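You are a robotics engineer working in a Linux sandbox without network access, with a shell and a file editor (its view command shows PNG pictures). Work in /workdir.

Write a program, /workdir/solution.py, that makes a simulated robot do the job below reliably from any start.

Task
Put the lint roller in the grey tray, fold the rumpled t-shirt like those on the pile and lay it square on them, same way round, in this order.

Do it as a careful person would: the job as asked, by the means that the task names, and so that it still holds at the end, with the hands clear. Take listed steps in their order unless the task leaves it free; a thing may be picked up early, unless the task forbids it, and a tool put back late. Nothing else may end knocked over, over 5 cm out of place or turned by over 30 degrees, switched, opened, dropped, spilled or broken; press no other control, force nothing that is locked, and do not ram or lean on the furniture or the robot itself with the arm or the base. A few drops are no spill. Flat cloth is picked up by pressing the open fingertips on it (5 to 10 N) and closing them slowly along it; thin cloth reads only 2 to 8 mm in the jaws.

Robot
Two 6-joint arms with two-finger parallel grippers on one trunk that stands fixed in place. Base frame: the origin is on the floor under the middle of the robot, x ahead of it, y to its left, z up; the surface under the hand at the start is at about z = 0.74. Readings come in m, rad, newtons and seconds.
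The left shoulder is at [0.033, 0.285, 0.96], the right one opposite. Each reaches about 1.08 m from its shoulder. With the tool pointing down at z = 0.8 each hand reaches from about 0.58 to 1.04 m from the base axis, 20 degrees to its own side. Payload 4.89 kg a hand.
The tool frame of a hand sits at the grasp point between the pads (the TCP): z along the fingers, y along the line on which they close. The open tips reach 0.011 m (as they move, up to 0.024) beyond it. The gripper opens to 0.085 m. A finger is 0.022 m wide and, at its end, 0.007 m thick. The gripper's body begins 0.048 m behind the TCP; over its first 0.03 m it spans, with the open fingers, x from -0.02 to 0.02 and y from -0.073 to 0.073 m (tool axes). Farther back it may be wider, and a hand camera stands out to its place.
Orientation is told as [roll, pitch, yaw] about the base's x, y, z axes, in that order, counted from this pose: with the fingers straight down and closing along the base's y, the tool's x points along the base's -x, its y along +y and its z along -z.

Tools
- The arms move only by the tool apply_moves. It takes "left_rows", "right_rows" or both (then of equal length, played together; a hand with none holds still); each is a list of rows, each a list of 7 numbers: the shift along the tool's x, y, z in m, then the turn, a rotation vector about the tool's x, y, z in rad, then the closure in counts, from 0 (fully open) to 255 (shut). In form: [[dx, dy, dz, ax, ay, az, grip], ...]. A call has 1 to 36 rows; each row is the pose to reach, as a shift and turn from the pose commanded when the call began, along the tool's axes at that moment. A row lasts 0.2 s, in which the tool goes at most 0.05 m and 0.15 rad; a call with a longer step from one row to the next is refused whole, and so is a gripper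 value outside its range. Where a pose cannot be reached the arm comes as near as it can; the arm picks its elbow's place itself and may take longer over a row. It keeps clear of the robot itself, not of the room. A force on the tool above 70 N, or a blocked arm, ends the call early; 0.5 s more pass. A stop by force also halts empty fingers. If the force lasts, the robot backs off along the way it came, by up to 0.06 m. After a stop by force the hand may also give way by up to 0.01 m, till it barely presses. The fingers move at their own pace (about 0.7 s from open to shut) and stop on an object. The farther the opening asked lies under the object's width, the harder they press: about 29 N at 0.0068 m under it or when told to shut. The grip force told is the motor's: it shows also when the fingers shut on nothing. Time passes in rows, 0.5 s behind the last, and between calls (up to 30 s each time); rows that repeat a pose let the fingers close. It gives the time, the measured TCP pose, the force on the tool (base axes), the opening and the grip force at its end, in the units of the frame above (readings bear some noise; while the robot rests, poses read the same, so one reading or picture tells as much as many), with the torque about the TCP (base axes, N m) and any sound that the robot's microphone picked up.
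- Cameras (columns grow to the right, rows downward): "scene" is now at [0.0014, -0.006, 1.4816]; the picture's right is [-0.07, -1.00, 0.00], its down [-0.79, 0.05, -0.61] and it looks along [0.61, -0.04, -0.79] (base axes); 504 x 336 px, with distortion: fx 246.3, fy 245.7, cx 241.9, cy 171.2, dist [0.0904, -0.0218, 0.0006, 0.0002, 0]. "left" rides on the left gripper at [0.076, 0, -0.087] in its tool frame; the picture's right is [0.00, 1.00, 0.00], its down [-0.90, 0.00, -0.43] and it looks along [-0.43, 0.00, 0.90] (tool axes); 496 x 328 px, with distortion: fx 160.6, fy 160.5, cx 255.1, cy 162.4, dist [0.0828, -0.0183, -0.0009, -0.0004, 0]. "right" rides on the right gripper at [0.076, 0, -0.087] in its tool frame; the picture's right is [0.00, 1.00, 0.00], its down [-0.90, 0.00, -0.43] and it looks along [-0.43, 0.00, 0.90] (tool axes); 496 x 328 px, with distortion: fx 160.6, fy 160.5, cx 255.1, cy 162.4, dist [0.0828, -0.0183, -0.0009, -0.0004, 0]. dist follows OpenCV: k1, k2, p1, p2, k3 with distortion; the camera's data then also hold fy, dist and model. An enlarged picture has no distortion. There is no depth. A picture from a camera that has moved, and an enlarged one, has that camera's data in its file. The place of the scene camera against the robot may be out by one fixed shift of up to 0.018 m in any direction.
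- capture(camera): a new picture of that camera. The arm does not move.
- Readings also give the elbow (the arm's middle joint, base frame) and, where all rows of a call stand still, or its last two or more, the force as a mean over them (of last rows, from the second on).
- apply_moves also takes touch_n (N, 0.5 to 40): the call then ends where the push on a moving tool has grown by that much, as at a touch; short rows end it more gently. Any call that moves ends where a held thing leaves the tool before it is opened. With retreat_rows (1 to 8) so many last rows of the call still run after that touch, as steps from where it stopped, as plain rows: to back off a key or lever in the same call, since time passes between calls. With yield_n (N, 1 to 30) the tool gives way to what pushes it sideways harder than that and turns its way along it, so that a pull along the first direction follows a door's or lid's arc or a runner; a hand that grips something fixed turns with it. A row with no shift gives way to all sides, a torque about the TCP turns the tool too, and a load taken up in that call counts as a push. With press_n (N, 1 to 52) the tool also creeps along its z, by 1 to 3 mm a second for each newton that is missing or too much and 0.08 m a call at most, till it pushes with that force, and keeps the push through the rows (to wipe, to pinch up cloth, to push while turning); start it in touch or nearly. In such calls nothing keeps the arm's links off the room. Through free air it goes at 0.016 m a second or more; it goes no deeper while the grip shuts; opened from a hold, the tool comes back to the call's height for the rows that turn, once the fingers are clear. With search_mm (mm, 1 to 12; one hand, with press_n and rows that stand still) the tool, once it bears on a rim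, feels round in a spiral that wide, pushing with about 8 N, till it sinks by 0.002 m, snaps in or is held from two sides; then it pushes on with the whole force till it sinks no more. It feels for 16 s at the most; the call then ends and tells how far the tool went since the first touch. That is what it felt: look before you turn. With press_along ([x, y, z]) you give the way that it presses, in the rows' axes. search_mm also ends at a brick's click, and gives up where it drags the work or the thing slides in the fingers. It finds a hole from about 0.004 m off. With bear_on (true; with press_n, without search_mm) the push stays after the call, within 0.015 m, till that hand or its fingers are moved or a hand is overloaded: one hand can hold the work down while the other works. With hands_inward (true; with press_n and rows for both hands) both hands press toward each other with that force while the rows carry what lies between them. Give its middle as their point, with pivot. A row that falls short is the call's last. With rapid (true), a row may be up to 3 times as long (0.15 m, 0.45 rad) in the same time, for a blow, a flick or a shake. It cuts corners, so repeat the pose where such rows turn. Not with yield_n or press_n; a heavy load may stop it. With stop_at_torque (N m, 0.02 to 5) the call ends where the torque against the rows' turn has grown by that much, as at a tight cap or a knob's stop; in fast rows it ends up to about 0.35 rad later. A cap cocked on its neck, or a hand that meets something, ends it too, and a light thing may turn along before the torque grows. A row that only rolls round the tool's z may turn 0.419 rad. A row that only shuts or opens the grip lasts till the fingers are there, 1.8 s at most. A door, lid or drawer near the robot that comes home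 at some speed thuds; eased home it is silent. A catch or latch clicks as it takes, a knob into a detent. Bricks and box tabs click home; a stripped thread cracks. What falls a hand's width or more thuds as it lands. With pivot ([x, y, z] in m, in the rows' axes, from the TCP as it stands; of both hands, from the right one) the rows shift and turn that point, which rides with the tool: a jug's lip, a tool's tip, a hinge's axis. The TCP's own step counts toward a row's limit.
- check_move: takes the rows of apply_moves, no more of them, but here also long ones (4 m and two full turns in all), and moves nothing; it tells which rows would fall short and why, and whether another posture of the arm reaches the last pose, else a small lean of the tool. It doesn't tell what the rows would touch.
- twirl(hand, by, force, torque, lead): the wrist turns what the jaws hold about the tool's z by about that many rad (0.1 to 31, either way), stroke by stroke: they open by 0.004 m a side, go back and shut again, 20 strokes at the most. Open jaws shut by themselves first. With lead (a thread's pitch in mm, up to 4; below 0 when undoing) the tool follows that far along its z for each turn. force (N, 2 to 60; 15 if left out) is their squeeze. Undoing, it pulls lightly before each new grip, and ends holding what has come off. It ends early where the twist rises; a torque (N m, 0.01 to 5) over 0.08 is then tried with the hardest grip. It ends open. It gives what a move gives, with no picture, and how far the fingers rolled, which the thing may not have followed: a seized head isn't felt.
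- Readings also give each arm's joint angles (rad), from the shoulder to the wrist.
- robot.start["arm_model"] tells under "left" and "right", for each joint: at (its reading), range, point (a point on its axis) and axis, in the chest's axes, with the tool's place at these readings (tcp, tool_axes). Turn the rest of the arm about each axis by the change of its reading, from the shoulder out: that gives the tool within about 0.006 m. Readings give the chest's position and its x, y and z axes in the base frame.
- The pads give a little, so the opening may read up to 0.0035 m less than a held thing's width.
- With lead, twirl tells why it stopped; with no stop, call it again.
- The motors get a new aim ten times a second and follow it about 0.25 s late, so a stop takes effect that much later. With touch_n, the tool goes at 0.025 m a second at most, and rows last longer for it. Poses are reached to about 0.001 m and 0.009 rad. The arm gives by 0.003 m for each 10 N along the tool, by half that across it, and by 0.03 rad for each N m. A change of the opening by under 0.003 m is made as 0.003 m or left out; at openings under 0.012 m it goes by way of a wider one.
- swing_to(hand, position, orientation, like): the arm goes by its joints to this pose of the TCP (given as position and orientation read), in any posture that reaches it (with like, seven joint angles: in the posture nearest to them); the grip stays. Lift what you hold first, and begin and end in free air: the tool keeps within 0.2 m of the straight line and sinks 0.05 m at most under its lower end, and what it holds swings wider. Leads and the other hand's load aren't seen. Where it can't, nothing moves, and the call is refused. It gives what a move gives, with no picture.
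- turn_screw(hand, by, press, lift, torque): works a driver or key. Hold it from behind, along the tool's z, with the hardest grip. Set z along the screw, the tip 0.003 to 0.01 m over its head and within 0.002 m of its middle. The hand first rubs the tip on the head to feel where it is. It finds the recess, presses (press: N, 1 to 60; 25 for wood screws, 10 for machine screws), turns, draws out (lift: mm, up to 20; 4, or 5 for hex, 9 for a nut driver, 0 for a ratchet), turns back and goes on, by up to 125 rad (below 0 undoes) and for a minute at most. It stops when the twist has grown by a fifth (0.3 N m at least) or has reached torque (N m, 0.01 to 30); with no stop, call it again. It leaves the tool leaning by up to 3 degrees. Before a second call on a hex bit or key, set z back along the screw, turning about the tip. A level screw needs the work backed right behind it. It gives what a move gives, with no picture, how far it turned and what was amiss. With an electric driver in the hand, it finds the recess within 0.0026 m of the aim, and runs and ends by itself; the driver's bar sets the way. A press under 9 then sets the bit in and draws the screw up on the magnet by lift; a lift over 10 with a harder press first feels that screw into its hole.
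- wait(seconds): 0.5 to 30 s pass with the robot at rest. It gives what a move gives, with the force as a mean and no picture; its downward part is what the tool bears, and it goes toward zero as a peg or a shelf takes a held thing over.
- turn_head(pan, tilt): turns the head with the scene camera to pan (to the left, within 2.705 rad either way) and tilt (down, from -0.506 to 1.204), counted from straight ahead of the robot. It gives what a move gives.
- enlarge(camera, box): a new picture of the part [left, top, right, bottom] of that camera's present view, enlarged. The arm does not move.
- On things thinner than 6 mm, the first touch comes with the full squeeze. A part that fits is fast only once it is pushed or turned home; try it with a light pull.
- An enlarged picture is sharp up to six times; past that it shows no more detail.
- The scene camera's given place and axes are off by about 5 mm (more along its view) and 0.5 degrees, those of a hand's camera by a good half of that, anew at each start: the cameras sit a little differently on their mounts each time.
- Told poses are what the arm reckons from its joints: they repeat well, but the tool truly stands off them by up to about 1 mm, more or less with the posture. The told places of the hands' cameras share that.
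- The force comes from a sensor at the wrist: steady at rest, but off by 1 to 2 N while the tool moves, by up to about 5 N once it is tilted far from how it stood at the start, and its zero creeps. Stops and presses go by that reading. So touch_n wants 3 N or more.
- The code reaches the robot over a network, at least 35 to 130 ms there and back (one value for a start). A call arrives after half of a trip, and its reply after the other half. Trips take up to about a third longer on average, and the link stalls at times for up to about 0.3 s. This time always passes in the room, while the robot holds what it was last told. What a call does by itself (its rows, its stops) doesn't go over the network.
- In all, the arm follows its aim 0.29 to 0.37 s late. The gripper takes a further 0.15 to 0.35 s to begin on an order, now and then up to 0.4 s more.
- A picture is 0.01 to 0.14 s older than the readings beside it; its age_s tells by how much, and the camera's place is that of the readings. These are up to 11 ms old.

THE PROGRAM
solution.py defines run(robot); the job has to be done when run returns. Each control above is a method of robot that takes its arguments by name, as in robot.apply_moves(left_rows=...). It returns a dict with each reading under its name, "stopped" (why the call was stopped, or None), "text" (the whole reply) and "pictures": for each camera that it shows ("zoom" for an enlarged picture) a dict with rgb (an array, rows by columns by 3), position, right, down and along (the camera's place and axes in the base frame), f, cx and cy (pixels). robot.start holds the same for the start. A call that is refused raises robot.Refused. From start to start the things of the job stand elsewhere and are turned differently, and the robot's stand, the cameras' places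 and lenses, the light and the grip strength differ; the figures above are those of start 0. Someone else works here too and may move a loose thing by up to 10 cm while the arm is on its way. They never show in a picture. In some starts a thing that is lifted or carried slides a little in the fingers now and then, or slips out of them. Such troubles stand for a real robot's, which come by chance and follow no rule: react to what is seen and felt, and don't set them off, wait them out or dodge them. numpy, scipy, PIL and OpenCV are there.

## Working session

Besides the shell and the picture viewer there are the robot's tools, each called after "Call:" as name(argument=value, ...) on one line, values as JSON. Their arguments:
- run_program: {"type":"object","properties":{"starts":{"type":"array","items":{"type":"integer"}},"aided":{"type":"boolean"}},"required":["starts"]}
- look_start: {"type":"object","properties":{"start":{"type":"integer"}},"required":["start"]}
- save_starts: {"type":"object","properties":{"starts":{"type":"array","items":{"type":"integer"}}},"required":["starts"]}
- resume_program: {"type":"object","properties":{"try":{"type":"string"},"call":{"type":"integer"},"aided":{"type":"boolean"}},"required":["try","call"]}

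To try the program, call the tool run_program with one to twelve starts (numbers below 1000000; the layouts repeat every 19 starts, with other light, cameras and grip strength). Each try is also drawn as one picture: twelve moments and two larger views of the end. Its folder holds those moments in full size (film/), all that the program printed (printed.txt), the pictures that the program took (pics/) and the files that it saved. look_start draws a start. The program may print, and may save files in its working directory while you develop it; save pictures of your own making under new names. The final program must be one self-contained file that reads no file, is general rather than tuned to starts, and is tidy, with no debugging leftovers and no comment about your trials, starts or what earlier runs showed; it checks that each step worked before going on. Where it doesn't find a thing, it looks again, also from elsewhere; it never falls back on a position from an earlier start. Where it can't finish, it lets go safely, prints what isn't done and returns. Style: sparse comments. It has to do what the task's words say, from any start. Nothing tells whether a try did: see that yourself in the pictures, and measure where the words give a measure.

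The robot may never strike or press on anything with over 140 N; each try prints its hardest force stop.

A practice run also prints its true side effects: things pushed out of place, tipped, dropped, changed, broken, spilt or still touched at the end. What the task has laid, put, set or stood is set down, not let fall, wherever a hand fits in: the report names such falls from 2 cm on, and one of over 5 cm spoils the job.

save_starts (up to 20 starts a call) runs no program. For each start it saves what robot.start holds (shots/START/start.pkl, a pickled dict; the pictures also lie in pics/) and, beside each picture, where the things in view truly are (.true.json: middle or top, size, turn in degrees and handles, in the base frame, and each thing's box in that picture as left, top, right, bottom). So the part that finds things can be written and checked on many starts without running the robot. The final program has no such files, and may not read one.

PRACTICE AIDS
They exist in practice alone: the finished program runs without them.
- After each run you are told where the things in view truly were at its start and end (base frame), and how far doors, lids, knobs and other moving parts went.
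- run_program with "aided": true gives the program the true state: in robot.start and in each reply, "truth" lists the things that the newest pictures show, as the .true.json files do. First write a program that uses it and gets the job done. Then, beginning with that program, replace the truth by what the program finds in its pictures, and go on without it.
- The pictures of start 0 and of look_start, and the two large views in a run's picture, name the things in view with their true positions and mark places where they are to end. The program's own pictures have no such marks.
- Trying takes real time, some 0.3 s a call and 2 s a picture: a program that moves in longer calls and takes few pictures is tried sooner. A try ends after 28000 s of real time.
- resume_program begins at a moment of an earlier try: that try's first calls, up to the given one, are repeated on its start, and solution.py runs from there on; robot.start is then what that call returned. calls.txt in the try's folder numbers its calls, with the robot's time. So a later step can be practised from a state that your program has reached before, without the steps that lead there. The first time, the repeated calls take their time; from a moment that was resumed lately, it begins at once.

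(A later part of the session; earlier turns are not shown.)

```bash
cd /workdir && cat src/a_geom.py src/b_motion.py src/c_view.py
```

```text
"""Lint roller into the tray; then spread the t-shirt, fold it and lay it on the pile."""
import itertools

import numpy as np
import cv2
from scipy import ndimage, optimize
from scipy.spatial.transform import Rotation

HANDS = ('left', 'right')
SIDE = {'left': 1, 'right': -1}
OTHER = {'left': 'right', 'right': 'left'}
UP = np.array([0.0, 0.0, 1.0])
DOWNWARD = np.diag([-1.0, 1.0, -1.0])
OPEN, SHUT = 0.085, 0.0


class Trouble(Exception):
    """A step did not work out."""


class OutOfReach(Trouble):
    """A step cannot be begun as the shirt lies."""


# ---------------------------------------------------------------- geometry

def unit(v):
    v = np.asarray(v, float)
    return v / max(np.linalg.norm(v), 1e-9)


def norm(v):
    return float(np.linalg.norm(v))


def at(xy, z):
    return np.array([xy[0], xy[1], z], float)


def heading(v):
    return float(np.arctan2(v[1], v[0]))


def along(angle):
    return np.array([np.cos(angle), np.sin(angle)])


def across(v):
    return np.array([-v[1], v[0]])


def wrap(angle, period=2 * np.pi):
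    return (angle + period / 2) % period - period / 2


def rotation(rotvec):
    return cv2.Rodrigues(np.asarray(rotvec, float))[0]


def rotvec(matrix):
    return Rotation.from_matrix(matrix).as_rotvec()


def tool(yaw=0.0, lean=0.0):
    """Fingers down, turned by yaw, then leaning toward that heading about the closing line."""
    return rotation([0, 0, yaw]) @ rotation([0, -lean, 0]) @ DOWNWARD


def tip_length(opening):
    """How far the fingertips reach beyond the TCP."""
    return 0.024 - 0.057 * (1 - np.sqrt(1 - ((opening / 2 - 0.006) / 0.057) ** 2))


def fingertip_depth(R, opening):
    """How far below the TCP the fingertips' lowest edge lies."""
    return -tip_length(opening) * R[2, 2] + 0.011 * abs(R[2, 0]) + (opening / 2 + 0.007) * abs(R[2, 1])


class Arm:
    """Closed-form kinematics of one arm, elbow up."""

    def __init__(self, hand, start):
        model = start['arm_model'][hand]
        point = np.array(model['point']) + start['chest position']
        self.side = SIDE[hand]
        self.base = point[0]
        self.limits = np.array(model['range'])[[0, 1, 3, 4, 5, 6]]
        axis = np.array(model['axis'])

        def length(i, j):
            return norm(np.cross(point[j] - point[i], axis[i]))
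        self.upper, self.fore = length(1, 3), length(3, 4)
        self.offset = abs((point[5] - point[0]) @ axis[1])
        tcp = np.array(model['tcp']) + start['chest position']
        self.hand = abs((tcp - point[5]) @ axis[6])
        self.wrist = abs((point[6] - point[5]) @ axis[5])

    def solve(self, p, R):
        """Joint angles, the links' end points and the reach to spare; None if out of range."""
        z = R[:, 2]
        centre = p - self.hand * z - self.base
        out = centre[0] ** 2 + centre[1] ** 2 - self.offset ** 2
        if out < 0.005:
            return None
        out = np.sqrt(out)
        pan = heading(centre) + self.side * np.arctan2(self.offset, out)
        e, n = at(along(pan), 0), at(across(along(pan)), 0)
        sideways = self.side * (z @ n)
        if abs(sideways) > 0.93:
            return None
        phi = np.arctan2(-z[2], z @ e)
        w = np.sin(phi) * e + np.cos(phi) * UP
        a, b = out - self.wrist * np.sin(phi), centre[2] - self.wrist * np.cos(phi)
        spare = self.upper + self.fore - np.hypot(a, b)
        bend = (a * a + b * b - self.upper ** 2 - self.fore ** 2) / (2 * self.upper * self.fore)
        if abs(bend) > 0.998:
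            return None
        elbow = np.arccos(bend)
        lift = np.arctan2(a, b) - np.arctan2(self.fore * np.sin(elbow), self.upper + self.fore * bend)
        x = R[:, 0]
        roll = np.arctan2(self.side * (x @ np.cross(z, w)), -x @ w)
        q = np.array([-self.side * pan, lift, elbow, lift + elbow + np.pi / 2 - phi,
                      np.pi / 2 + np.arcsin(sideways), roll])
        if np.any(q < self.limits[:, 0] + 0.05) or np.any(q > self.limits[:, 1] - 0.05):
            return None
        joint = self.upper * (np.sin(lift) * e + np.cos(lift) * UP)
        inward = -self.side * self.offset * n
        chain = [inward, joint + inward, joint, a * e + b * UP, a * e + b * UP + inward, centre]
        return q, np.array(chain + [p - 0.03 * z - self.base]) + self.base, spare

    def reaches(self, p, R, spare=0.012):
        found = self.solve(p, R)
        return found is not None and found[2] >= spare

    def within_roll(self, xy, yaw):
        """That yaw of the tool, cut to what the wrist can roll at this place."""
        pan = heading(xy - self.base[:2]) + self.side * self.offset / max(norm(xy - self.base[:2]), 0.3)
        return pan + float(np.clip(yaw - pan, -2.8, 2.8))

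    def lean_to_reach(self, p, R, most=2.2):
        """R, leaning outward just as far as the reach needs."""
        axis = at(across(unit((p - self.base)[:2])), 0)
        for spare in (0.025, 0.008):
            for lean in np.arange(0, most + 0.01, 0.04):
                leaning = rotation(-lean * axis) @ R
                if self.reaches(p, leaning, spare):
                    return leaning
        return None


# ---------------------------------------------------------------- motion

class Goal:
    """Where a hand is to go; what is None stays. R leans by itself where the reach needs it."""

    def __init__(self, p=None, R=None, opening=None):
        self.p = None if p is None else np.array(p, float)
        self.R, self.opening = R, opening


class Leg:
    """One straight stretch for one or both hands; pace is the longest step of a row."""

    def __init__(self, goals=None, pace=0.048, rows=1, **hands):
        self.goals, self.pace, self.rows = dict(goals or {}, **hands), pace, rows


FAST = 0.13
FREE_AIR = 0.85
LINK_RADII = (0.1, 0.07, 0.065, 0.056, 0.056, 0.056)


class Hands:
    def __init__(self, robot):
        self.robot = robot
        self.now = robot.start
        self.arm = {h: Arm(h, robot.start) for h in HANDS}
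        self.p, self.R, self.opening = {}, {}, {}
        for h in HANDS:
            self.sync(h)
            self.opening[h] = OPEN if self.gap(h) > 0.02 else SHUT
        self.wanted = dict(self.R)

    def pose(self, h):
        turn = Rotation.from_euler('xyz', self.now[h + '_orientation']).as_matrix()
        return np.array(self.now[h + '_position'], float), turn @ DOWNWARD

    def sync(self, h):
        self.p[h], self.R[h] = self.pose(h)

    def gap(self, h):
        return self.now[h + '_opening']

    def squeeze(self, h):
        return self.now[h + '_finger_force']

    def force(self, h):
        return np.array(self.now[h + '_force'], float)

    def holds(self, h):
        return self.squeeze(h) > 1.5 and self.gap(h) > 0.0012

    def clearance(self, poses):
        """The least room between the two arms at these poses."""
        balls = []
        for h in HANDS:
            found = self.arm[h].solve(*poses[h])
            if found is None:
                return -1.0
            balls.append(np.linspace(found[1][:-1], found[1][1:], 10, axis=1).reshape(-1, 3))
        radii = np.repeat(LINK_RADII, 10)
        return float((np.linalg.norm(balls[0][:, None] - balls[1], axis=2) - radii[:, None] - radii).min())

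    def posture(self, wanted, fixed):
        """Poses that lean from those wanted just as far as the reach and the other arm need."""
        poses = dict(fixed)
        for h, (p, R) in wanted.items():
            poses[h] = (p, self.arm[h].lean_to_reach(p, R))
            if poses[h][1] is None:
                raise Trouble(f'the {h} hand cannot reach {np.round(p, 2)}')
        room = self.clearance(poses)
        for _ in range(16):
            if room >= 0.008 or not wanted:
                break
            tries = [{**poses, h: (poses[h][0], rotation(lean * at(along(way), 0)) @ poses[h][1])}
                     for h in wanted for way in np.arange(8) * np.pi / 4 for lean in (0.08, 0.3)[:1 + (room < -0.04)]]
            best = max(tries, key=self.clearance)
            if self.clearance(best) <= room:
                break
            poses, room = best, self.clearance(best)
        return poses

    def plan(self, legs):
        """Rows as absolute poses for each hand, and the orientations wanted at the end."""
        moving = [h for h in HANDS if any(h in leg.goals for leg in legs)]
        poses = {h: (self.p[h], self.R[h]) for h in HANDS}
        wanted, opening = dict(self.wanted), dict(self.opening)
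        rows = {h: [] for h in moving}
        for leg in legs:
            goals = {h: leg.goals.get(h, Goal()) for h in moving}
            shift = {h: np.zeros(3) if goal.p is None else goal.p - poses[h][0] for h, goal in goals.items()}
            turn = {h: np.zeros(3) if goal.R is None else rotvec(wanted[h].T @ goal.R) for h, goal in goals.items()}
            widen = {h: 0 if goal.opening is None else goal.opening - opening[h] for h, goal in goals.items()}
            active = [h for h in moving if norm(shift[h]) + norm(turn[h]) > 1e-6]
            pieces = max(1, int(np.ceil(max(norm(shift[h]) for h in moving) / (8 * 0.048))))
            for _ in range(pieces):
                for h in active:
                    wanted[h] = wanted[h] @ rotation(turn[h] / pieces)
                to = self.posture({h: (poses[h][0] + shift[h] / pieces, wanted[h]) for h in active}, poses)
                turns = {h: rotvec(poses[h][1].T @ to[h][1]) for h in moving}
                turn_pace = 0.14 if leg.pace <= 0.05 else 0.3
                count = max([leg.rows] + [int(np.ceil(max(norm(shift[h]) / pieces / leg.pace,
                                                           norm(turns[h]) / turn_pace))) for h in moving])
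                for h in moving:
                    p, R = poses[h]
                    rows[h] += [(p + u * shift[h] / pieces, R @ rotation(u * turns[h]),
                                 opening[h] + u * widen[h] / pieces) for u in np.arange(1, count + 1) / count]
                    opening[h] += widen[h] / pieces
                poses = to
        return rows, wanted

    def go(self, *legs, **options):
        """Play the legs. Returns True where a touch that was asked for ended them."""
        rows, wanted = self.plan(legs)
        if any(leg.pace > 0.05 for leg in legs):
            options['rapid'] = True
        count = len(next(iter(rows.values())))
        for first in range(0, count, 36):
            batch = {h: poses[first:first + 36] for h, poses in rows.items()}
            call = {h + '_rows': [[*map(float, self.R[h].T @ (p - self.p[h])), *map(float, rotvec(self.R[h].T @ R)),
                                   float(np.clip(255 * (1 - opening / OPEN), 0, 255))] for p, R, opening in poses]
                    for h, poses in batch.items()}
            try:
                self.now = self.robot.apply_moves(**call, **options)
            except self.robot.Refused as refusal:
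                raise Trouble(f'a move was refused: {refusal}')
            short = 'out of reach' in self.now['text']
            for h, poses in batch.items():
                self.p[h], self.R[h], self.opening[h] = poses[-1]
                self.wanted[h] = wanted[h]
                off = norm(self.pose(h)[0] - self.p[h])
                if self.now['stopped'] or short or (off > 0.002 and self.p[h][2] > FREE_AIR):
                    self.sync(h)
                    short = short and (off > 0.01 or len(batch) > 1)
            if self.now['stopped'] and 'touch_n' in options and 'as was asked' in self.now['stopped']:
                return True
            if self.now['stopped'] or short:
                raise Trouble(self.now['stopped'] or 'a move fell short')
        return False


# ---------------------------------------------------------------- pictures

def project(picture, points):
    d = np.asarray(points, np.float32) - np.asarray(picture['position'], np.float32)
    axes = np.array([picture['right'], picture['down'], picture['along']], np.float32)
    x, y, z = np.moveaxis(d @ axes.T, -1, 0)
    z = np.maximum(z, 1e-3)
    x, y = np.clip(x / z, -2.2, 2.2), np.clip(y / z, -2.2, 2.2)
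    if picture.get('dist') is not None:
        k1, k2, p1, p2, k3 = np.float32(picture['dist'])
        r2 = np.minimum(x * x + y * y, 3.2)
        k = 1 + r2 * (k1 + r2 * (k2 + r2 * k3))
        x, y = (x * k + 2 * p1 * x * y + p2 * (r2 + 2 * x * x),
                y * k + p1 * (r2 + 2 * y * y) + 2 * p2 * x * y)
    return np.stack([picture['cx'] + picture['f'] * x, picture['cy'] + picture.get('fy', picture['f']) * y], -1)


def ray(picture, pixel):
    f = picture['f']
    matrix = np.array([[f, 0, picture['cx']], [0, picture.get('fy', f), picture['cy']], [0, 0, 1]])
    dist = np.asarray(picture['dist'], float) if picture.get('dist') is not None else None
    x, y = cv2.undistortPoints(np.array([[pixel]], float), matrix, dist).ravel()
    return unit(x * np.asarray(picture['right']) + y * np.asarray(picture['down']) + picture['along'])


class Grid:
    """A map of a level plane: rows run with x, columns with y."""

    def __init__(self, low, high, cell):
        self.low, self.cell = np.array(low, float), cell
        self.shape = tuple(np.ceil((np.array(high) - self.low) / cell).astype(int) + 1)
        self.xy = np.float32(self.low + cell * np.moveaxis(np.indices(self.shape), 0, -1))

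    def pixels(self, xy):
        return ((np.asarray(xy) - self.low) / self.cell)[..., ::-1]

    def places(self, pixels):
        return self.low + self.cell * np.asarray(pixels, float)[..., ::-1]

    def fill(self, polygon):
        mask = np.zeros(self.shape, np.uint8)
        cv2.fillPoly(mask, [np.int32(np.round(16 * self.pixels(polygon)))], 1, shift=4)
        return mask > 0

    def disc(self, radius):
        size = 2 * max(1, int(round(radius / self.cell))) + 1
        return cv2.getStructuringElement(cv2.MORPH_ELLIPSE, (size, size))

    def morph(self, mask, kind, radius):
        return cv2.morphologyEx(np.uint8(mask), kind, self.disc(radius)) > 0

    def blobs(self, mask, least):
        """Connected parts of at least that area, the largest first."""
        count, labels, stats, _ = cv2.connectedComponentsWithStats(np.uint8(mask))
        order = 1 + np.argsort(-stats[1:, cv2.CC_STAT_AREA])
        return [labels == i for i in order if stats[i, cv2.CC_STAT_AREA] * self.cell ** 2 >= least]

    def area(self, mask):
        return np.count_nonzero(mask) * self.cell ** 2

    def outline(self, mask):
        contours = cv2.findContours(np.uint8(mask), cv2.RETR_EXTERNAL, cv2.CHAIN_APPROX_NONE)[0]
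        return self.places(max(contours, key=len)[:, 0])

    def view(self, picture, z):
        """The picture's colours on the plane at height z, and where they are valid."""
        uv = np.float32(project(picture, np.dstack([self.xy, np.full(self.shape, z, np.float32)])))
        rgb = cv2.remap(picture['rgb'], uv, None, cv2.INTER_LINEAR)
        seen = cv2.remap(np.uint8(~picture['hidden']), uv, None, cv2.INTER_NEAREST) > 0
        return rgb, seen


def tint(rgb):
    """Above 0 for blue, below 0 for wood, near 0 for grey and white."""
    rgb = np.float32(rgb)
    return (rgb[..., 2] - rgb[..., 0]) / (rgb[..., 2] + rgb[..., 0] + 12)


def robot_mask(picture, hands):
    """Where the arms and grippers stand in a picture."""
    mask = np.zeros(picture['rgb'].shape[:2], np.uint8)
    balls = []
    for h in HANDS:
        p, R = hands.pose(h)
        found = hands.arm[h].solve(p, R)
        own = norm(p + R @ [0.076, 0, -0.087] - picture['position']) < 0.03
        if found is not None:
            chain = list(found[1][:-1]) + [p - 0.15 * R[:, 2]]
            for a, b, radius in zip(chain, chain[1:], (0.085, 0.075, 0.068, 0.062, 0.062, 0.055)):
                balls += [(a + u * (b - a), radius) for u in np.linspace(0, 1, 3 + int(norm(b - a) / 0.03))]
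            balls += [(chain[5] - 0.04 * R[:, 2], 0.06), (chain[1] + 0.3 * (chain[1] - chain[2]), 0.08)]
        if not own:
            balls.append((p + R @ [0.07, 0, -0.095], 0.04))
        half = hands.gap(h) / 2
        tip = tip_length(2 * half)
        parts = [[(x, y, z) for x in (-0.03, 0.03) for y in (-0.04, 0.04) for z in (-0.15, -0.052)]]
        for s in (-1, 1):
            parts.append([(x, s * (half + y), z) for x in (-0.013, 0.013) for y in (-0.002, 0.012)
                          for z in (tip + 0.002, tip - 0.045)])
            parts.append([(x, s * y, z) for x in (-0.021, 0.021)
                          for y, z in ((half - 0.002, tip - 0.04), (half + 0.03, tip - 0.042), (0.075, -0.07), (0, -0.085))])
        for part in parts:
            corners = p + np.array(part) @ R.T
            if np.any((corners - picture['position']) @ picture['along'] > 0.02):
                pairs = [a + u * (b - a) for a in corners for b in corners for u in (0.2, 0.4)]
                ahead = [q for q in pairs + list(corners) if (q - picture['position']) @ picture['along'] > 0.01]
                cv2.fillConvexPoly(mask, cv2.convexHull(np.int32(project(picture, np.array(ahead)))), 1)
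    ring = np.array([along(a) for a in np.linspace(0, 2 * np.pi, 12, endpoint=False)])
    for centre, radius in balls:
        sight = centre - picture['position']
        if sight @ picture['along'] > 0.3 * norm(sight) and norm(sight) > 1.2 * radius:
            a = unit(np.cross(sight, picture['down']))
            rim = centre + 1.08 * radius * (ring[:, :1] * a + ring[:, 1:] * np.cross(unit(sight), a))
            cv2.fillConvexPoly(mask, cv2.convexHull(np.int32(project(picture, rim))), 1)
    return mask > 0
```

```bash
cd /workdir && cat src/d_find.py
```

```text
WOOD_TINT, CLOTH_TINT = -0.31, 0.26


def colour_cast(pictures):
    """How far a camera's tints are off, judged by the wooden top."""
    values = np.concatenate([tint(p['rgb'])[~p['hidden'] & (p['rgb'].max(2) > 70)] for p in pictures])
    values = values[values < -0.2]
    if len(values) < 2000:
        return 0.0
    counts, edges = np.histogram(values, np.arange(-0.5, -0.245, 0.005))
    return float(edges[np.argmax(ndimage.gaussian_filter1d(np.float32(counts), 3))] - WOOD_TINT)


class Map:
    """One or more pictures laid on a level plane; each cell is taken from the steepest view of it."""

    def __init__(self, grid, pictures, z):
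        self.grid, self.z = grid, z
        self.rgb = np.zeros(grid.shape + (3,), np.uint8)
        self.tint = np.zeros(grid.shape, np.float32)
        best = np.full(grid.shape, np.inf, np.float32)
        for picture in pictures:
            rgb, seen = grid.view(picture, z)
            x, y, height = picture['position'] - at((0, 0), z)
            cost = np.float32(np.hypot(grid.xy[..., 0] - x, grid.xy[..., 1] - y) / height + picture['doubt'])
            take = seen & (cost < best)
            best[take] = cost[take]
            self.rgb[take] = rgb[take]
            self.tint[take] = (tint(rgb) - picture['cast'])[take]
        self.seen = np.isfinite(best)
        self.wood = self.seen & (self.tint < -0.225)
        self.blue = self.seen & (self.tint > 0.12)

    def cloth(self, within=True):
        """Blue parts out to their true edges, with prints and dark folds filled in."""
        grid = self.grid
        core = grid.morph(self.blue & within, cv2.MORPH_OPEN, 0.004)
        mask = grid.morph(core, cv2.MORPH_DILATE, 0.008) & self.seen & (self.tint > -0.06) & within
        return ndimage.binary_fill_holes(mask)


class Box:
    """A rectangle on a plane; its length runs along the heading yaw."""

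    def __init__(self, centre, length, width, yaw):
        self.centre, self.length, self.width, self.yaw = np.array(centre, float), length, width, yaw

    @classmethod
    def around(cls, points):
        centre, (a, b), angle = cv2.minAreaRect(np.float32(points))
        yaw = np.radians(angle) + (0 if a >= b else np.pi / 2)
        return cls(centre, max(a, b), min(a, b), wrap(yaw, np.pi))

    def place(self, ahead, left):
        return self.centre + ahead * along(self.yaw) + left * across(along(self.yaw))

    def local(self, points):
        return (np.asarray(points) - self.centre) @ np.array([along(self.yaw), across(along(self.yaw))]).T

    def corners(self, margin=0.0):
        a, b = self.length / 2 + margin, self.width / 2 + margin
        return np.array([self.place(a, b), self.place(a, -b), self.place(-a, -b), self.place(-a, b)])


def find_table(top):
    """Near, far, right and left bounds of the wooden top."""
    grid = top.grid
    parts = grid.blobs(grid.morph(top.wood, cv2.MORPH_OPEN, 0.012), 0.03)
    if not parts:
        return None
    wood = np.any(parts, 0)
    rows = np.flatnonzero(wood.sum(1) * grid.cell > 0.3)
    columns = np.flatnonzero(wood.sum(0) * grid.cell > 0.15)
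    if not len(rows) or not len(columns):
        return None
    (near, right), (far, left) = grid.places([[columns[0], rows[0]], [columns[-1], rows[-1]]])
    return near, far, right, left


def grey_things(top, table):
    grid = top.grid
    cloth = grid.morph(top.cloth(), cv2.MORPH_DILATE, 0.006)
    mask = top.seen & (top.tint > -0.17) & ~cloth & table
    return grid.blobs(ndimage.binary_fill_holes(grid.morph(mask, cv2.MORPH_OPEN, 0.005)), 0.003)


def whole(top, mask):
    """Nothing of the thing can be hidden or out of the picture."""
    return bool(top.seen[top.grid.morph(mask, cv2.MORPH_DILATE, 0.008)].all())


def find_tray(top, table):
    for mask in grey_things(top, table):
        box = Box.around(top.grid.outline(mask))
        if 0.24 < box.length < 0.4 and 0.09 < box.width < 0.2 and whole(top, mask):
            return box
    return None


def find_roller(top, table):
    """A box whose heading points from the handle to the roll."""
    grid = top.grid
    for mask in grey_things(top, table):
        points = grid.xy[mask].astype(float)
        middle = points.mean(0)
        axis = np.linalg.svd(points - middle, full_matrices=False)[2][0]
        for _ in range(2):
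            s = (points - middle) @ axis
            low, high = s.min(), s.max()
            ends = [points[abs(s - low - part * (high - low)) < 0.02] for part in (0.2, 0.75)]
            if min(map(len, ends)) == 0:
                break
            if len(ends[0]) > len(ends[1]):
                axis = -axis
        else:
            handle, roll = (end.mean(0) for end in ends)
            width = len(ends[1]) * grid.cell ** 2 / 0.04
            if 0.17 < high - low < 0.28 and 0.035 < width < 0.08 and whole(top, mask):
                axis = unit(roll - handle)
                s = (points - handle) @ axis
                return Box(handle + axis * (s.min() + s.max()) / 2, np.ptp(s), width, heading(axis))
    return None


def fit_box(points, yaw):
    """The rectangle that the middle parts of an outline's four sides follow."""
    box = Box.around(points)
    if abs(wrap(box.yaw - yaw, np.pi)) > np.pi / 4:
        box = Box(box.centre, box.width, box.length, box.yaw + np.pi / 2)
    box.yaw = yaw + wrap(box.yaw - yaw, np.pi)
    for _ in range(3):
        a, b = box.local(points).T
        sides = [(a, b, abs(b) < 0.42 * box.width, 1), (b, a, abs(a) < 0.42 * box.length, -1)]
        edges, turns = [], []
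        for depth, run, middle, sense in sides:
            for sign in (1, -1):
                on = middle & (sign * depth > 0)
                if on.sum() < 10:
                    return box
                edges.append(np.mean(depth[on]))
                turns.append((-sense * np.polyfit(run[on], depth[on], 1)[0], np.ptp(run[on]) ** 3))
        turn = np.average([t for t, _ in turns], weights=[w for _, w in turns])
        box = Box(box.place((edges[0] + edges[1]) / 2, (edges[2] + edges[3]) / 2),
                  edges[0] - edges[1], edges[2] - edges[3], box.yaw + turn)
    return box


def agreed_cloth(grid, pictures, z, within):
    """Cloth is where every picture that shows a place shows cloth there; this undoes most parallax."""
    tops = [Map(grid, [picture], z) for picture in pictures]
    cloth = [top.cloth(within) for top in tops]
    return np.any(cloth, 0) & ~np.any([top.seen & ~c for top, c in zip(tops, cloth)], 0)


def find_pile(grid, cloth):
    """The piece of cloth with the squarest outline."""
    found = []
    for mask in grid.blobs(cloth, 0.06):
        box = Box.around(grid.outline(mask))
        found.append((grid.area(mask) / (box.length * box.width), mask))
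    if not found:
        return None
    fullness, mask = max(found, key=lambda item: item[0])
    return mask if fullness > 0.8 else None


def find_roll(top, within):
    """The roller's white roll alone, for where it lies on something else."""
    grid = top.grid
    neutral = top.seen & (abs(top.tint) < 0.14) & within
    if grid.area(neutral) < 0.003:
        return None
    light = top.rgb.min(2)
    peak = np.percentile(light[neutral], 100 * (1 - 0.001 / grid.area(neutral)))
    for part in (0.72, 0.78, 0.84, 0.9):
        for mask in grid.blobs(grid.morph(neutral & (light > part * peak), cv2.MORPH_OPEN, 0.011), 0.0025):
            box = Box.around(grid.outline(mask))
            if 0.085 < box.length < 0.135 and 0.03 < box.width < 0.068:
                return box
    return None


# The shirt seen from the middle between its collar's tips: places as (ahead, left).
SHIRT_LENGTH, SHIRT_WIDTH = 0.66, 0.49
TOP_EDGE = np.array([(-0.017, 0.0), (-0.013, 0.04), (0.0, 0.072), (-0.015, 0.095), (-0.029, 0.13), (-0.07, 0.21), (-0.16, 0.36)])


def top_edge(left):
    return np.interp(np.abs(left), TOP_EDGE[:, 1], TOP_EDGE[:, 0])


class Shirt:
    """What a map shows of the loose shirt."""

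    def __init__(self, top, mask):
        self.grid, self.mask = top.grid, mask
        self.outline = self.grid.outline(mask)
        self.points = self.grid.xy[mask].astype(float)
        self.centre = self.points.mean(0)
        self.depth = self.grid.cell * np.where(mask, ndimage.distance_transform_edt(mask) - 0.5,
                                               0.5 - ndimage.distance_transform_edt(~mask))
        letters = (self.depth > 0.012) & top.seen & (top.tint < 0.1)
        letters &= top.rgb[..., 0] > 1.6 * np.median(top.rgb[..., 0][mask])
        self.print_area = self.grid.area(letters)
        self.printed = self.print_area > 0.002
        self.print_at = self.grid.xy[letters].mean(0) if self.printed else None

    def inside(self, points):
        """How far within the outline these places lie."""
        cells = (np.asarray(points) - self.grid.low) / self.grid.cell
        return ndimage.map_coordinates(self.depth, cells.T, order=1, mode='nearest')

    def fit_collar(self, seeds, reach, most):
        """The frame whose top edge, out to that reach on either side, follows the outline; None if none does."""
        left = np.linspace(-reach, reach, 45)[:, None]
        ahead = top_edge(left)

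        def misses(pose):
            return self.inside(pose[:2] + ahead * along(pose[2]) + left * across(along(pose[2])))
        seeds = sorted(seeds, key=lambda pose: np.mean(misses(pose) ** 2))[:6]
        fits = [optimize.least_squares(misses, seed, loss='soft_l1', f_scale=0.003, x_scale=(1, 1, 8), max_nfev=25)
                for seed in seeds]
        best = min(fits, key=lambda fit: fit.cost)
        self.miss = np.sqrt(np.mean(best.fun ** 2)) #D
        if np.sqrt(np.mean(best.fun ** 2)) > most:
            return None
        return Box(best.x[:2], 0, 0, wrap(best.x[2]))

    def collar(self):
        line, step = self.outline, int(0.09 / self.grid.cell)
        seeds = []
        for i in range(0, len(line), 2):
            out = across(unit(line[(i + step) % len(line)] - line[i - step % len(line)]))
            out *= np.sign(np.diff(self.inside([line[i] + 0.03 * out, line[i] - 0.03 * out]))[0]) or 1
            seeds.append(np.array([*(line[i] + 0.02 * out), heading(out)]))
        return self.fit_collar(seeds, 0.14, 0.005)

    def cover(self, frame, near):
        """The part of the spread-out body that the cloth fills, as far as that lies beyond the table's near edge."""
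        places = np.array([frame.place(ahead, left) for ahead in np.linspace(-0.09, 0.02 - SHIRT_LENGTH, 20)
                           for left in np.linspace(-0.47, 0.47, 16) * SHIRT_WIDTH])
        seen = places[:, 0] > near + 0.01
        return float(np.mean(self.inside(places[seen]) > 0)) if seen.mean() > 0.6 else 0.0

    def edge(self, start, way):
        """Where a line from a place within leaves the cloth."""
        steps = np.arange(0, 0.7, 0.001)
        out = np.flatnonzero(self.inside(start + steps[:, None] * way) < 0)
        return start + steps[out[0] if len(out) else -1] * way

    def back_edge(self, collar):
        """The collar's frame set square to the edge opposite, how far off that is, and how uneven."""
        lefts = np.linspace(-0.13, 0.13, 14)
        aheads = collar.local([self.edge(collar.place(-0.15, left), -along(collar.yaw)) for left in lefts])[:, 0]
        slope, ahead = np.polyfit(lefts, aheads, 1)
        return Box(collar.centre, 0, 0, collar.yaw - np.arctan(slope)), -ahead, np.std(aheads - slope * lefts)

    def folded(self, yaw):
        """The box of a folded shirt that lies about along that heading, out to the collar's tips; else None."""
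        box = fit_box(self.outline, yaw)
        collar = self.fit_collar([np.array([*box.place(way * (box.length / 2 + 0.012), left), heading(way * along(box.yaw))])
                                  for way in (1, -1) for left in (-0.02, 0, 0.02)], 0.1, 0.008)
        if collar is None or not 0.2 < box.width < 0.4 or abs(wrap(box.yaw - collar.yaw, np.pi)) > 0.35:
            return None
        box.yaw = collar.yaw + wrap(box.yaw - collar.yaw, np.pi)
        (front, self.collar_left), back = box.local(collar.centre), -box.length / 2
        return Box(box.place((front + back) / 2, 0), front - back, box.width, box.yaw)

    def sides(self, box, stations):
        """How far the cloth reaches to the left and to the right of the box's axis at these places along it."""
        left = across(along(box.yaw))
        return np.array([[box.local(self.edge(box.place(ahead, 0), way * left))[1] for ahead in stations] for way in (1, -1)])

    def proud(self, box):
        """How far the cloth sticks out of that box."""
        return float((abs(box.local(self.outline)) - (box.length / 2, box.width / 2)).max())

    def sharpest_tip(self, free):
        """The end of the cloth that stands out most, those toward the robot and well within the free part first."""
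        body = self.grid.morph(self.mask, cv2.MORPH_OPEN, 0.03)
        cells = tuple(np.int32(np.round((self.outline - self.grid.low) / self.grid.cell)).T)
        beyond = self.grid.cell * ndimage.distance_transform_edt(~body)[cells] if body.any() else 0
        room = np.minimum(self.grid.cell * ndimage.distance_transform_edt(free)[cells], 0.04)
        offset = self.outline - self.centre
        return self.outline[np.argmax(beyond + 3 * room + 0.15 * np.linalg.norm(offset, axis=1) - 0.15 * offset[:, 0])]

    def inward(self, tip):
        return unit(self.points[np.linalg.norm(self.points - tip, axis=1) < 0.05].mean(0) - tip)
```

```bash
cd /workdir && cat src/e_job.py
```

```text
# ---------------------------------------------------------------- the table and its rigid things

ROLL, BALANCE, ROLL_MIDDLE = 0.0255, 0.035, 0.055
TRAY_FLOOR, TRAY_RIM = 0.004, 0.028


class Bench:
    """Looking at the table; moving the roller, the tray and the pile."""

    def __init__(self, robot):
        self.robot = robot
        self.hands = Hands(robot)
        self.go = self.hands.go
        self.z = 0.74
        self.cast = {}
        self.roller_yaw = 0.0
        self.dice = np.random.default_rng(0)
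        self.first = [self.label(camera, robot.start['pictures'][camera]) for camera in HANDS + ('scene',)]

    def label(self, camera, picture):
        picture = dict(picture, rgb=np.ascontiguousarray(picture['rgb'], np.uint8),
                       position=np.array(picture['position'], float), doubt=float(camera == 'scene'))
        picture['hidden'] = robot_mask(picture, self.hands)
        if camera not in self.cast:
            self.cast[camera] = colour_cast([picture])
        picture['cast'] = self.cast[camera]
        return picture

    def picture(self, camera):
        return self.label(camera, self.robot.capture(camera=camera)['pictures'][camera])

    def enlarged(self, camera, picture, points):
        """A sharper picture of the part of the view that holds these points."""
        height, width = picture['rgb'].shape[:2]
        uv = project(picture, points)
        low = np.clip(uv.min(0) - 3, 0, (width - 30, height - 20))
        high = np.clip(uv.max(0) + 3, low + (30, 20), (width, height))
        reply = self.robot.enlarge(camera=camera, box=[int(v) for v in (*low, *high)])
        return self.label(camera, reply['pictures']['zoom'])

    def over(self, h, xy, height):
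        """A goal from which the hand's camera has that place in the clear part of its view."""
        arm = self.hands.arm[h]
        x, y = max(xy[0], 0.36), xy[1]
        for _ in range(40):
            for lean in np.arange(0, 0.36, 0.05):
                p = np.array([x - 0.9 * height * np.tan(lean), y, self.z + height])
                if arm.reaches(p, tool(0, lean), 0.025):
                    return Goal(p, tool(0, lean), OPEN)
            x, y = (x, y) + 0.02 * unit(arm.base[:2] - (x, y))
        raise Trouble(f'the {h} hand cannot look at {np.round(xy, 2)}')

    def rest(self, h):
        """A place out of the other hand's way."""
        y = max(self.table[3] - 0.1, 0.45) if h == 'left' else min(self.table[2] + 0.15, -0.45)
        return self.over(h, (0.45, y), 0.4)

    def on_table(self, grid, margin=0.012):
        near, far, right, left = self.table
        return grid.fill([(near + margin, right + margin), (far - margin, right + margin),
                          (far - margin, left - margin), (near + margin, left - margin)])

    def survey(self):
        room = Grid((0.1, -1.3), (1.5, 1.3), 0.006)
        self.table = find_table(Map(room, self.first, self.z))
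        for pan in (0.0, 0.6, -0.6):
            if self.table is None:
                self.robot.turn_head(pan=pan, tilt=0.85)
                self.table = find_table(Map(room, [self.picture('scene')], self.z))
        if self.table is None:
            raise Trouble('the table is not in sight')
        near, far, right, left = self.table
        for shift in (0.0, 0.1, -0.08):
            self.go(Leg(left=self.over('left', (near + 0.24 + shift, left - 0.3), 0.44),
                        right=self.over('right', (near + 0.3 + shift, right + 0.33), 0.46), pace=FAST))
            self.cast = {'scene': self.cast['scene']}
            pictures = [self.picture(h) for h in HANDS]
            seen = find_table(Map(room, pictures, self.z))
            if seen is None:
                continue
            self.table = (seen[0], far, seen[2], seen[3])
            self.grid = Grid((seen[0] - 0.15, seen[2] - 0.03), (far, seen[3] + 0.03), 0.003)
            top = Map(self.grid, pictures, self.z + 0.03)
            table = self.on_table(self.grid)
            self.tray, pile = find_tray(top, table), find_pile(self.grid, top.cloth(table))
            save('survey', top.rgb) #D
            if self.tray is not None and pile is not None:
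                self.pile = Box.around(self.grid.outline(pile))
                return
        raise Trouble('the tray or the pile is not in sight')

    def feel_pile(self):
        """The pile's height, by a light touch."""
        hands, spot, opening = self.hands, self.pile.place(-0.1, 0), 0.04
        self.go(Leg(right=Goal(at(spot, self.z + 0.16), tool(), opening), pace=FAST),
                Leg(right=Goal(at(spot, self.z + 0.1))))
        if not self.go(Leg(right=Goal(at(spot, self.z + 0.03)), pace=0.0025), touch_n=4):
            raise Trouble('the pile was not felt')
        p, R = hands.pose('right')
        self.pile_z = p[2] - fingertip_depth(R, opening)
        self.go(Leg(right=Goal(at(spot, self.z + 0.2)), pace=FAST))

    def see_pile(self, z, views):
        """The cloth at the pile's place, on the plane at that height, from views given as (ahead, left, height)."""
        pile, pictures = self.pile, []
        for ahead, left, height in views:
            self.go(Leg(right=self.over('right', pile.place(ahead, left), height), pace=FAST))
            pictures.append(self.enlarged('right', self.picture('right'), [at(c, z) for c in pile.corners(0.11)]))
        grid = Grid(pile.centre - 0.35, pile.centre + 0.35, 0.002)
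        top = Map(grid, pictures, z)
        save('pile', top.rgb) #D
        mask = find_pile(grid, agreed_cloth(grid, pictures, z, grid.fill(pile.corners(0.11)) & self.on_table(grid, -0.02)))
        return Shirt(top, mask) if mask is not None and whole(top, mask) else None

    def measure_pile(self, z):
        """Find the outline of the pile's top, which is at about that height."""
        for view in ((0.01, 0, 0.42), (-0.04, 0.06, 0.5), (0.07, -0.06, 0.5)):
            seen = self.see_pile(z - 0.004, [view])
            box = seen and seen.folded(self.pile.yaw)
            if box is not None:
                self.pile = box
                note('pile', box.centre, box.length, box.width, np.degrees(box.yaw), z, seen.printed and box.local(seen.print_at), 1e4 * seen.print_area, true_pile()) #D
                return seen
        raise Trouble('the pile is not in sight')

    def pushing_pose(self, ends, yaw, way):
        """Orientation, opening and height with which both fingers push side by side between these places."""
        arm = self.hands.arm['right']
        for tilt in np.arange(0, 0.61, 0.05):
            R = rotation(-tilt * at(across(along(yaw)), 0)) @ tool(yaw + way * np.pi / 2)
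            opening = min(OPEN, 0.025 / max(np.sin(tilt), 0.01))
            z = self.z + 0.004 + fingertip_depth(R, opening)
            if all(arm.reaches(at(xy, z + dz), R) for xy in ends for dz in (0, 0.1)):
                return R, opening, z
        raise Trouble('the side of the pile is out of reach')

    def push_pile(self, goal, z):
        """Push the pile sideways toward that box with the flats of the fingers, then look at it."""
        pile, ahead = self.pile, along(goal.yaw)
        sideways = (goal.centre - pile.centre) @ across(ahead)
        way, distance = np.sign(sideways), abs(sideways)
        normal = way * across(ahead)
        drift = np.clip((goal.centre - pile.centre) @ ahead / distance, -0.24, 0.24)
        contact = pile.place(0.008 - drift * pile.width / 2, -way * pile.width / 2)
        path = normal + drift * ahead
        R, opening, level = self.pushing_pose([contact - 0.045 * normal, contact + distance * path], goal.yaw, way)
        if opening < OPEN:
            distance = min(distance, 0.13)
        begin, end = contact - 0.045 * normal, contact + distance * path - 0.014 * normal
        self.go(Leg(left=self.rest('left'), right=Goal(at(begin, level + 0.14), R, opening), pace=FAST),
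                Leg(right=Goal(at(begin, level + 0.04))))
        if self.go(Leg(right=Goal(at(begin, level))), touch_n=6):
            end = begin
        else:
            self.go(Leg(right=Goal(at(contact - 0.014 * normal, level)), pace=0.012), Leg(right=Goal(at(end, level)), pace=0.018))
            self.pile = Box(pile.centre + distance * path, pile.length, pile.width, goal.yaw)
        self.go(Leg(right=Goal(at(end - 0.03 * normal, level + 0.01))), Leg(right=Goal(at(end - 0.04 * normal, level + 0.15))))
        self.measure_pile(z)

    def bring_pile(self, goal, z):
        """A push drifts only so far lengthwise, so a lengthwise error is taken out in a zigzag."""
        for _ in range(6):
            ahead, left = goal.local(self.pile.centre)
            if abs(left) < 0.018 and abs(ahead) < 0.03:
                return
            zigzag = abs(ahead) > 0.025 + 0.24 * abs(left)
            self.push_pile(Box(goal.place(ahead / 2, abs(left) + abs(ahead) / 0.45), 0, 0, goal.yaw) if zigzag and left < 0.03 else goal, z)
        if norm(self.pile.centre - goal.centre) > 0.04:
            raise Trouble('the pile does not come to its place')

    def search(self, finder, z, near):
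        """Look for a thing from where the hands are, then from other places."""
        x, y = near
        for offset in (None, (0.0, 0.42), (0.1, 0.5), (-0.1, 0.36), (0.22, 0.45)):
            if offset is not None:
                middle = np.clip(y, self.table[2] + 0.4, self.table[3] - 0.3)
                self.go(Leg({h: self.over(h, (x + offset[0], middle + 0.22 * SIDE[h]), offset[1]) for h in HANDS}, FAST))
            pictures = [self.picture(h) for h in HANDS]
            pictures.sort(key=lambda picture: norm(picture['position'][:2] - near))
            for views in ([pictures[0]], [pictures[1]], pictures):
                found = finder(Map(self.grid, views, z), self.on_table(self.grid, 0.004))
                if found is not None:
                    return found
        return None

    def see_tray(self):
        """Look at the tray from above. Returns the roller if that lies in it or on it."""
        self.go(Leg(left=self.over('left', self.tray.place(0.01, 0), 0.32), pace=FAST))
        top = Map(self.grid, [self.picture('left')], self.z + TRAY_RIM)
        save('tray', top.rgb) #D
        tray = find_tray(top, self.on_table(self.grid, 0.004)) or self.search(find_tray, self.z + TRAY_RIM, self.tray.centre)
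        roll = find_roll(top, self.grid.fill((tray or self.tray).corners(0.08)))
        if tray is None and roll is None:
            raise Trouble('the tray is not in sight')
        if tray is not None and (roll is None or tray.length < self.tray.length + 0.015):
            self.tray = tray
        note('tray', tray and (tray.centre, tray.length, tray.width, np.degrees(tray.yaw)), roll and (roll.centre, roll.length, roll.width, np.degrees(roll.yaw))) #D
        return roll and self.with_handle(roll, top)

    def with_handle(self, roll, top):
        """The whole roller of a roll: its handle lies on the side with no wood or cloth, else as it last lay."""
        def grey(yaw):
            handle = Box(roll.centre - 0.11 * along(yaw), 0.08, 0.016, yaw)
            cells = top.grid.fill(handle.corners()) & top.seen
            return np.mean(abs(top.tint[cells]) < 0.14) if cells.any() else 0.5
        yaw = self.roller_yaw + wrap(roll.yaw - self.roller_yaw, np.pi)
        if grey(yaw + np.pi) > grey(yaw) + 0.3:
            yaw += np.pi
        return Box(roll.centre - ROLL_MIDDLE * along(yaw), 0.216, roll.width, yaw)

    def in_tray(self, roller):
        ends = self.tray.local([roller.place(way * roller.length / 2, 0) for way in (1, -1)])
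        return bool(np.all(abs(ends) < (self.tray.length / 2 - 0.004, self.tray.width / 2 - 0.015)))

    def roller_anywhere(self, top, table):
        roller = find_roller(top, table)
        roll = None if roller else find_roll(top, table)
        return roller or (roll and self.with_handle(roll, top))

    def roller_plan(self, roller):
        """The hand, grip and laying pose with the least lean."""
        grip = at(roller.place(BALANCE, 0), self.z + ROLL + 0.002)
        options = []
        for h, arm in self.hands.arm.items():
            for lean, flip, ahead in itertools.product(np.arange(-0.6, 0.61, 0.05), (0, np.pi), (0, np.pi)):
                yaw, turn = wrap(roller.yaw + flip), wrap(self.tray.yaw + ahead - roller.yaw)
                if abs(yaw) > 2.2 or abs(yaw + turn) > 2.9:
                    continue
                spot = at(self.tray.centre + BALANCE * along(roller.yaw + turn), grip[2] + TRAY_FLOOR)
                options.append((abs(lean) + 0.2 * abs(turn) + 0.1 * abs(yaw), h, tool(yaw, lean), spot, tool(yaw + turn, lean), turn))
        for _, h, R, spot, laid, turn in sorted(options, key=lambda option: option[0]):
            if all(self.hands.arm[h].reaches(p + dz * UP, pose) for p, pose in ((grip, R), (spot, laid)) for dz in (0, 0.12)):
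                return h, grip, R, spot, laid, roller.yaw + turn
        raise Trouble('the lint roller is out of reach')

    def carry_roller(self, roller):
        """One try at taking the roller and laying it in the tray."""
        hands = self.hands
        h, grip, R, spot, laid, yaw = self.roller_plan(roller)
        opening = 0.068 if norm(roller.centre - self.tray.centre) < 0.15 else OPEN
        self.roller_yaw = roller.yaw
        self.go(Leg({h: Goal(grip + 0.16 * UP, R, opening), OTHER[h]: self.rest(OTHER[h])}, FAST))
        try:
            self.go(Leg({h: Goal(grip + 0.06 * UP)}))
            top = Map(self.grid, [self.picture(h)], self.z + ROLL)
            roll = self.grid.fill(Box(roller.place(ROLL_MIDDLE, 0), 0.085, 0.03, roller.yaw).corners()) & top.seen
            if roll.any() and np.mean(abs(top.tint[roll]) < 0.14) < 0.7:
                raise Trouble('the lint roller is no longer there')
            self.go(Leg({h: Goal(grip)}, 0.005), touch_n=6)
            self.go(Leg({h: Goal(opening=SHUT)}))
            note('roller gap', hands.gap(h), hands.p[h]) #D
            if abs(hands.gap(h) - 2 * ROLL) > 0.008:
                raise Trouble('the fingers are not on the roll')
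            above = self.z + 0.15
            self.go(Leg({h: Goal(at(grip, above))}, 0.03), Leg({h: Goal(at(spot, above), laid)}), Leg({h: Goal(spot + 0.035 * UP)}, 0.03))
            self.roller_yaw = yaw
            self.go(Leg({h: Goal(spot - 0.003 * UP)}, 0.004), touch_n=4)
        finally:
            self.go(Leg({h: Goal(opening=0.066)}), Leg({h: Goal(at(hands.p[h], self.z + 0.2))}))
        if h == 'right':
            self.go(Leg(right=self.rest(h), pace=FAST))

    def stow_roller(self):
        roller = self.see_tray()
        near = (self.tray.centre + 2 * self.pile.centre) / 3
        for _ in range(7):
            if roller is not None and self.in_tray(roller):
                return
            roller = roller or self.search(self.roller_anywhere, self.z + ROLL, near)
            if roller is None:
                raise Trouble('the lint roller is not in sight')
            note('roller', roller.centre, np.degrees(roller.yaw)) #D
            near = roller.centre
            try:
                self.carry_roller(roller)
            except Trouble as trouble:
                print('Trying the lint roller again:', trouble)
                note('TROUBLE', trouble) #D
                self.go(Leg(right=self.over('right', (near[0], min(near[1], self.tray.centre[1] - 0.4)), 0.42),
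                            left=self.rest('left'), pace=FAST))
            roller = self.see_tray()
        if roller is None or not self.in_tray(roller):
            raise Trouble('the lint roller is not in the tray')

    def slide_tray(self, goal):
        """Take the tray by its left wall, beside the roller's handle, and slide it to that place."""
        hands = self.hands
        for _ in range(3):
            shift = goal - self.tray.centre
            if norm(shift) < 0.025:
                return
            grip = at(self.tray.place(-0.03 * np.cos(self.roller_yaw - self.tray.yaw), self.tray.width / 2 - 0.004), self.z + 0.036)
            R = self.hands.arm['left'].lean_to_reach(grip + at(shift, 0), tool(self.tray.yaw), 0.5)
            if R is None:
                break
            self.go(Leg(left=Goal(grip + 0.09 * UP, R, 0.03), pace=FAST), Leg(left=Goal(grip + 0.025 * UP)))
            if not self.go(Leg(left=Goal(grip), pace=0.005), touch_n=6):
                self.go(Leg(left=Goal(opening=SHUT)))
                note('tray gap', hands.gap('left')) #D
                if 0.0015 < hands.gap('left') < 0.01:
                    self.go(Leg(left=Goal(grip + at(shift, 0)), pace=0.02))
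                    self.tray.centre = self.tray.centre + shift
            self.go(Leg(left=Goal(opening=0.025)), Leg(left=Goal(hands.p['left'] + 0.12 * UP)))
            self.see_tray()
        if norm(goal - self.tray.centre) > 0.04:
            raise Trouble('the tray does not slide to its place')
```

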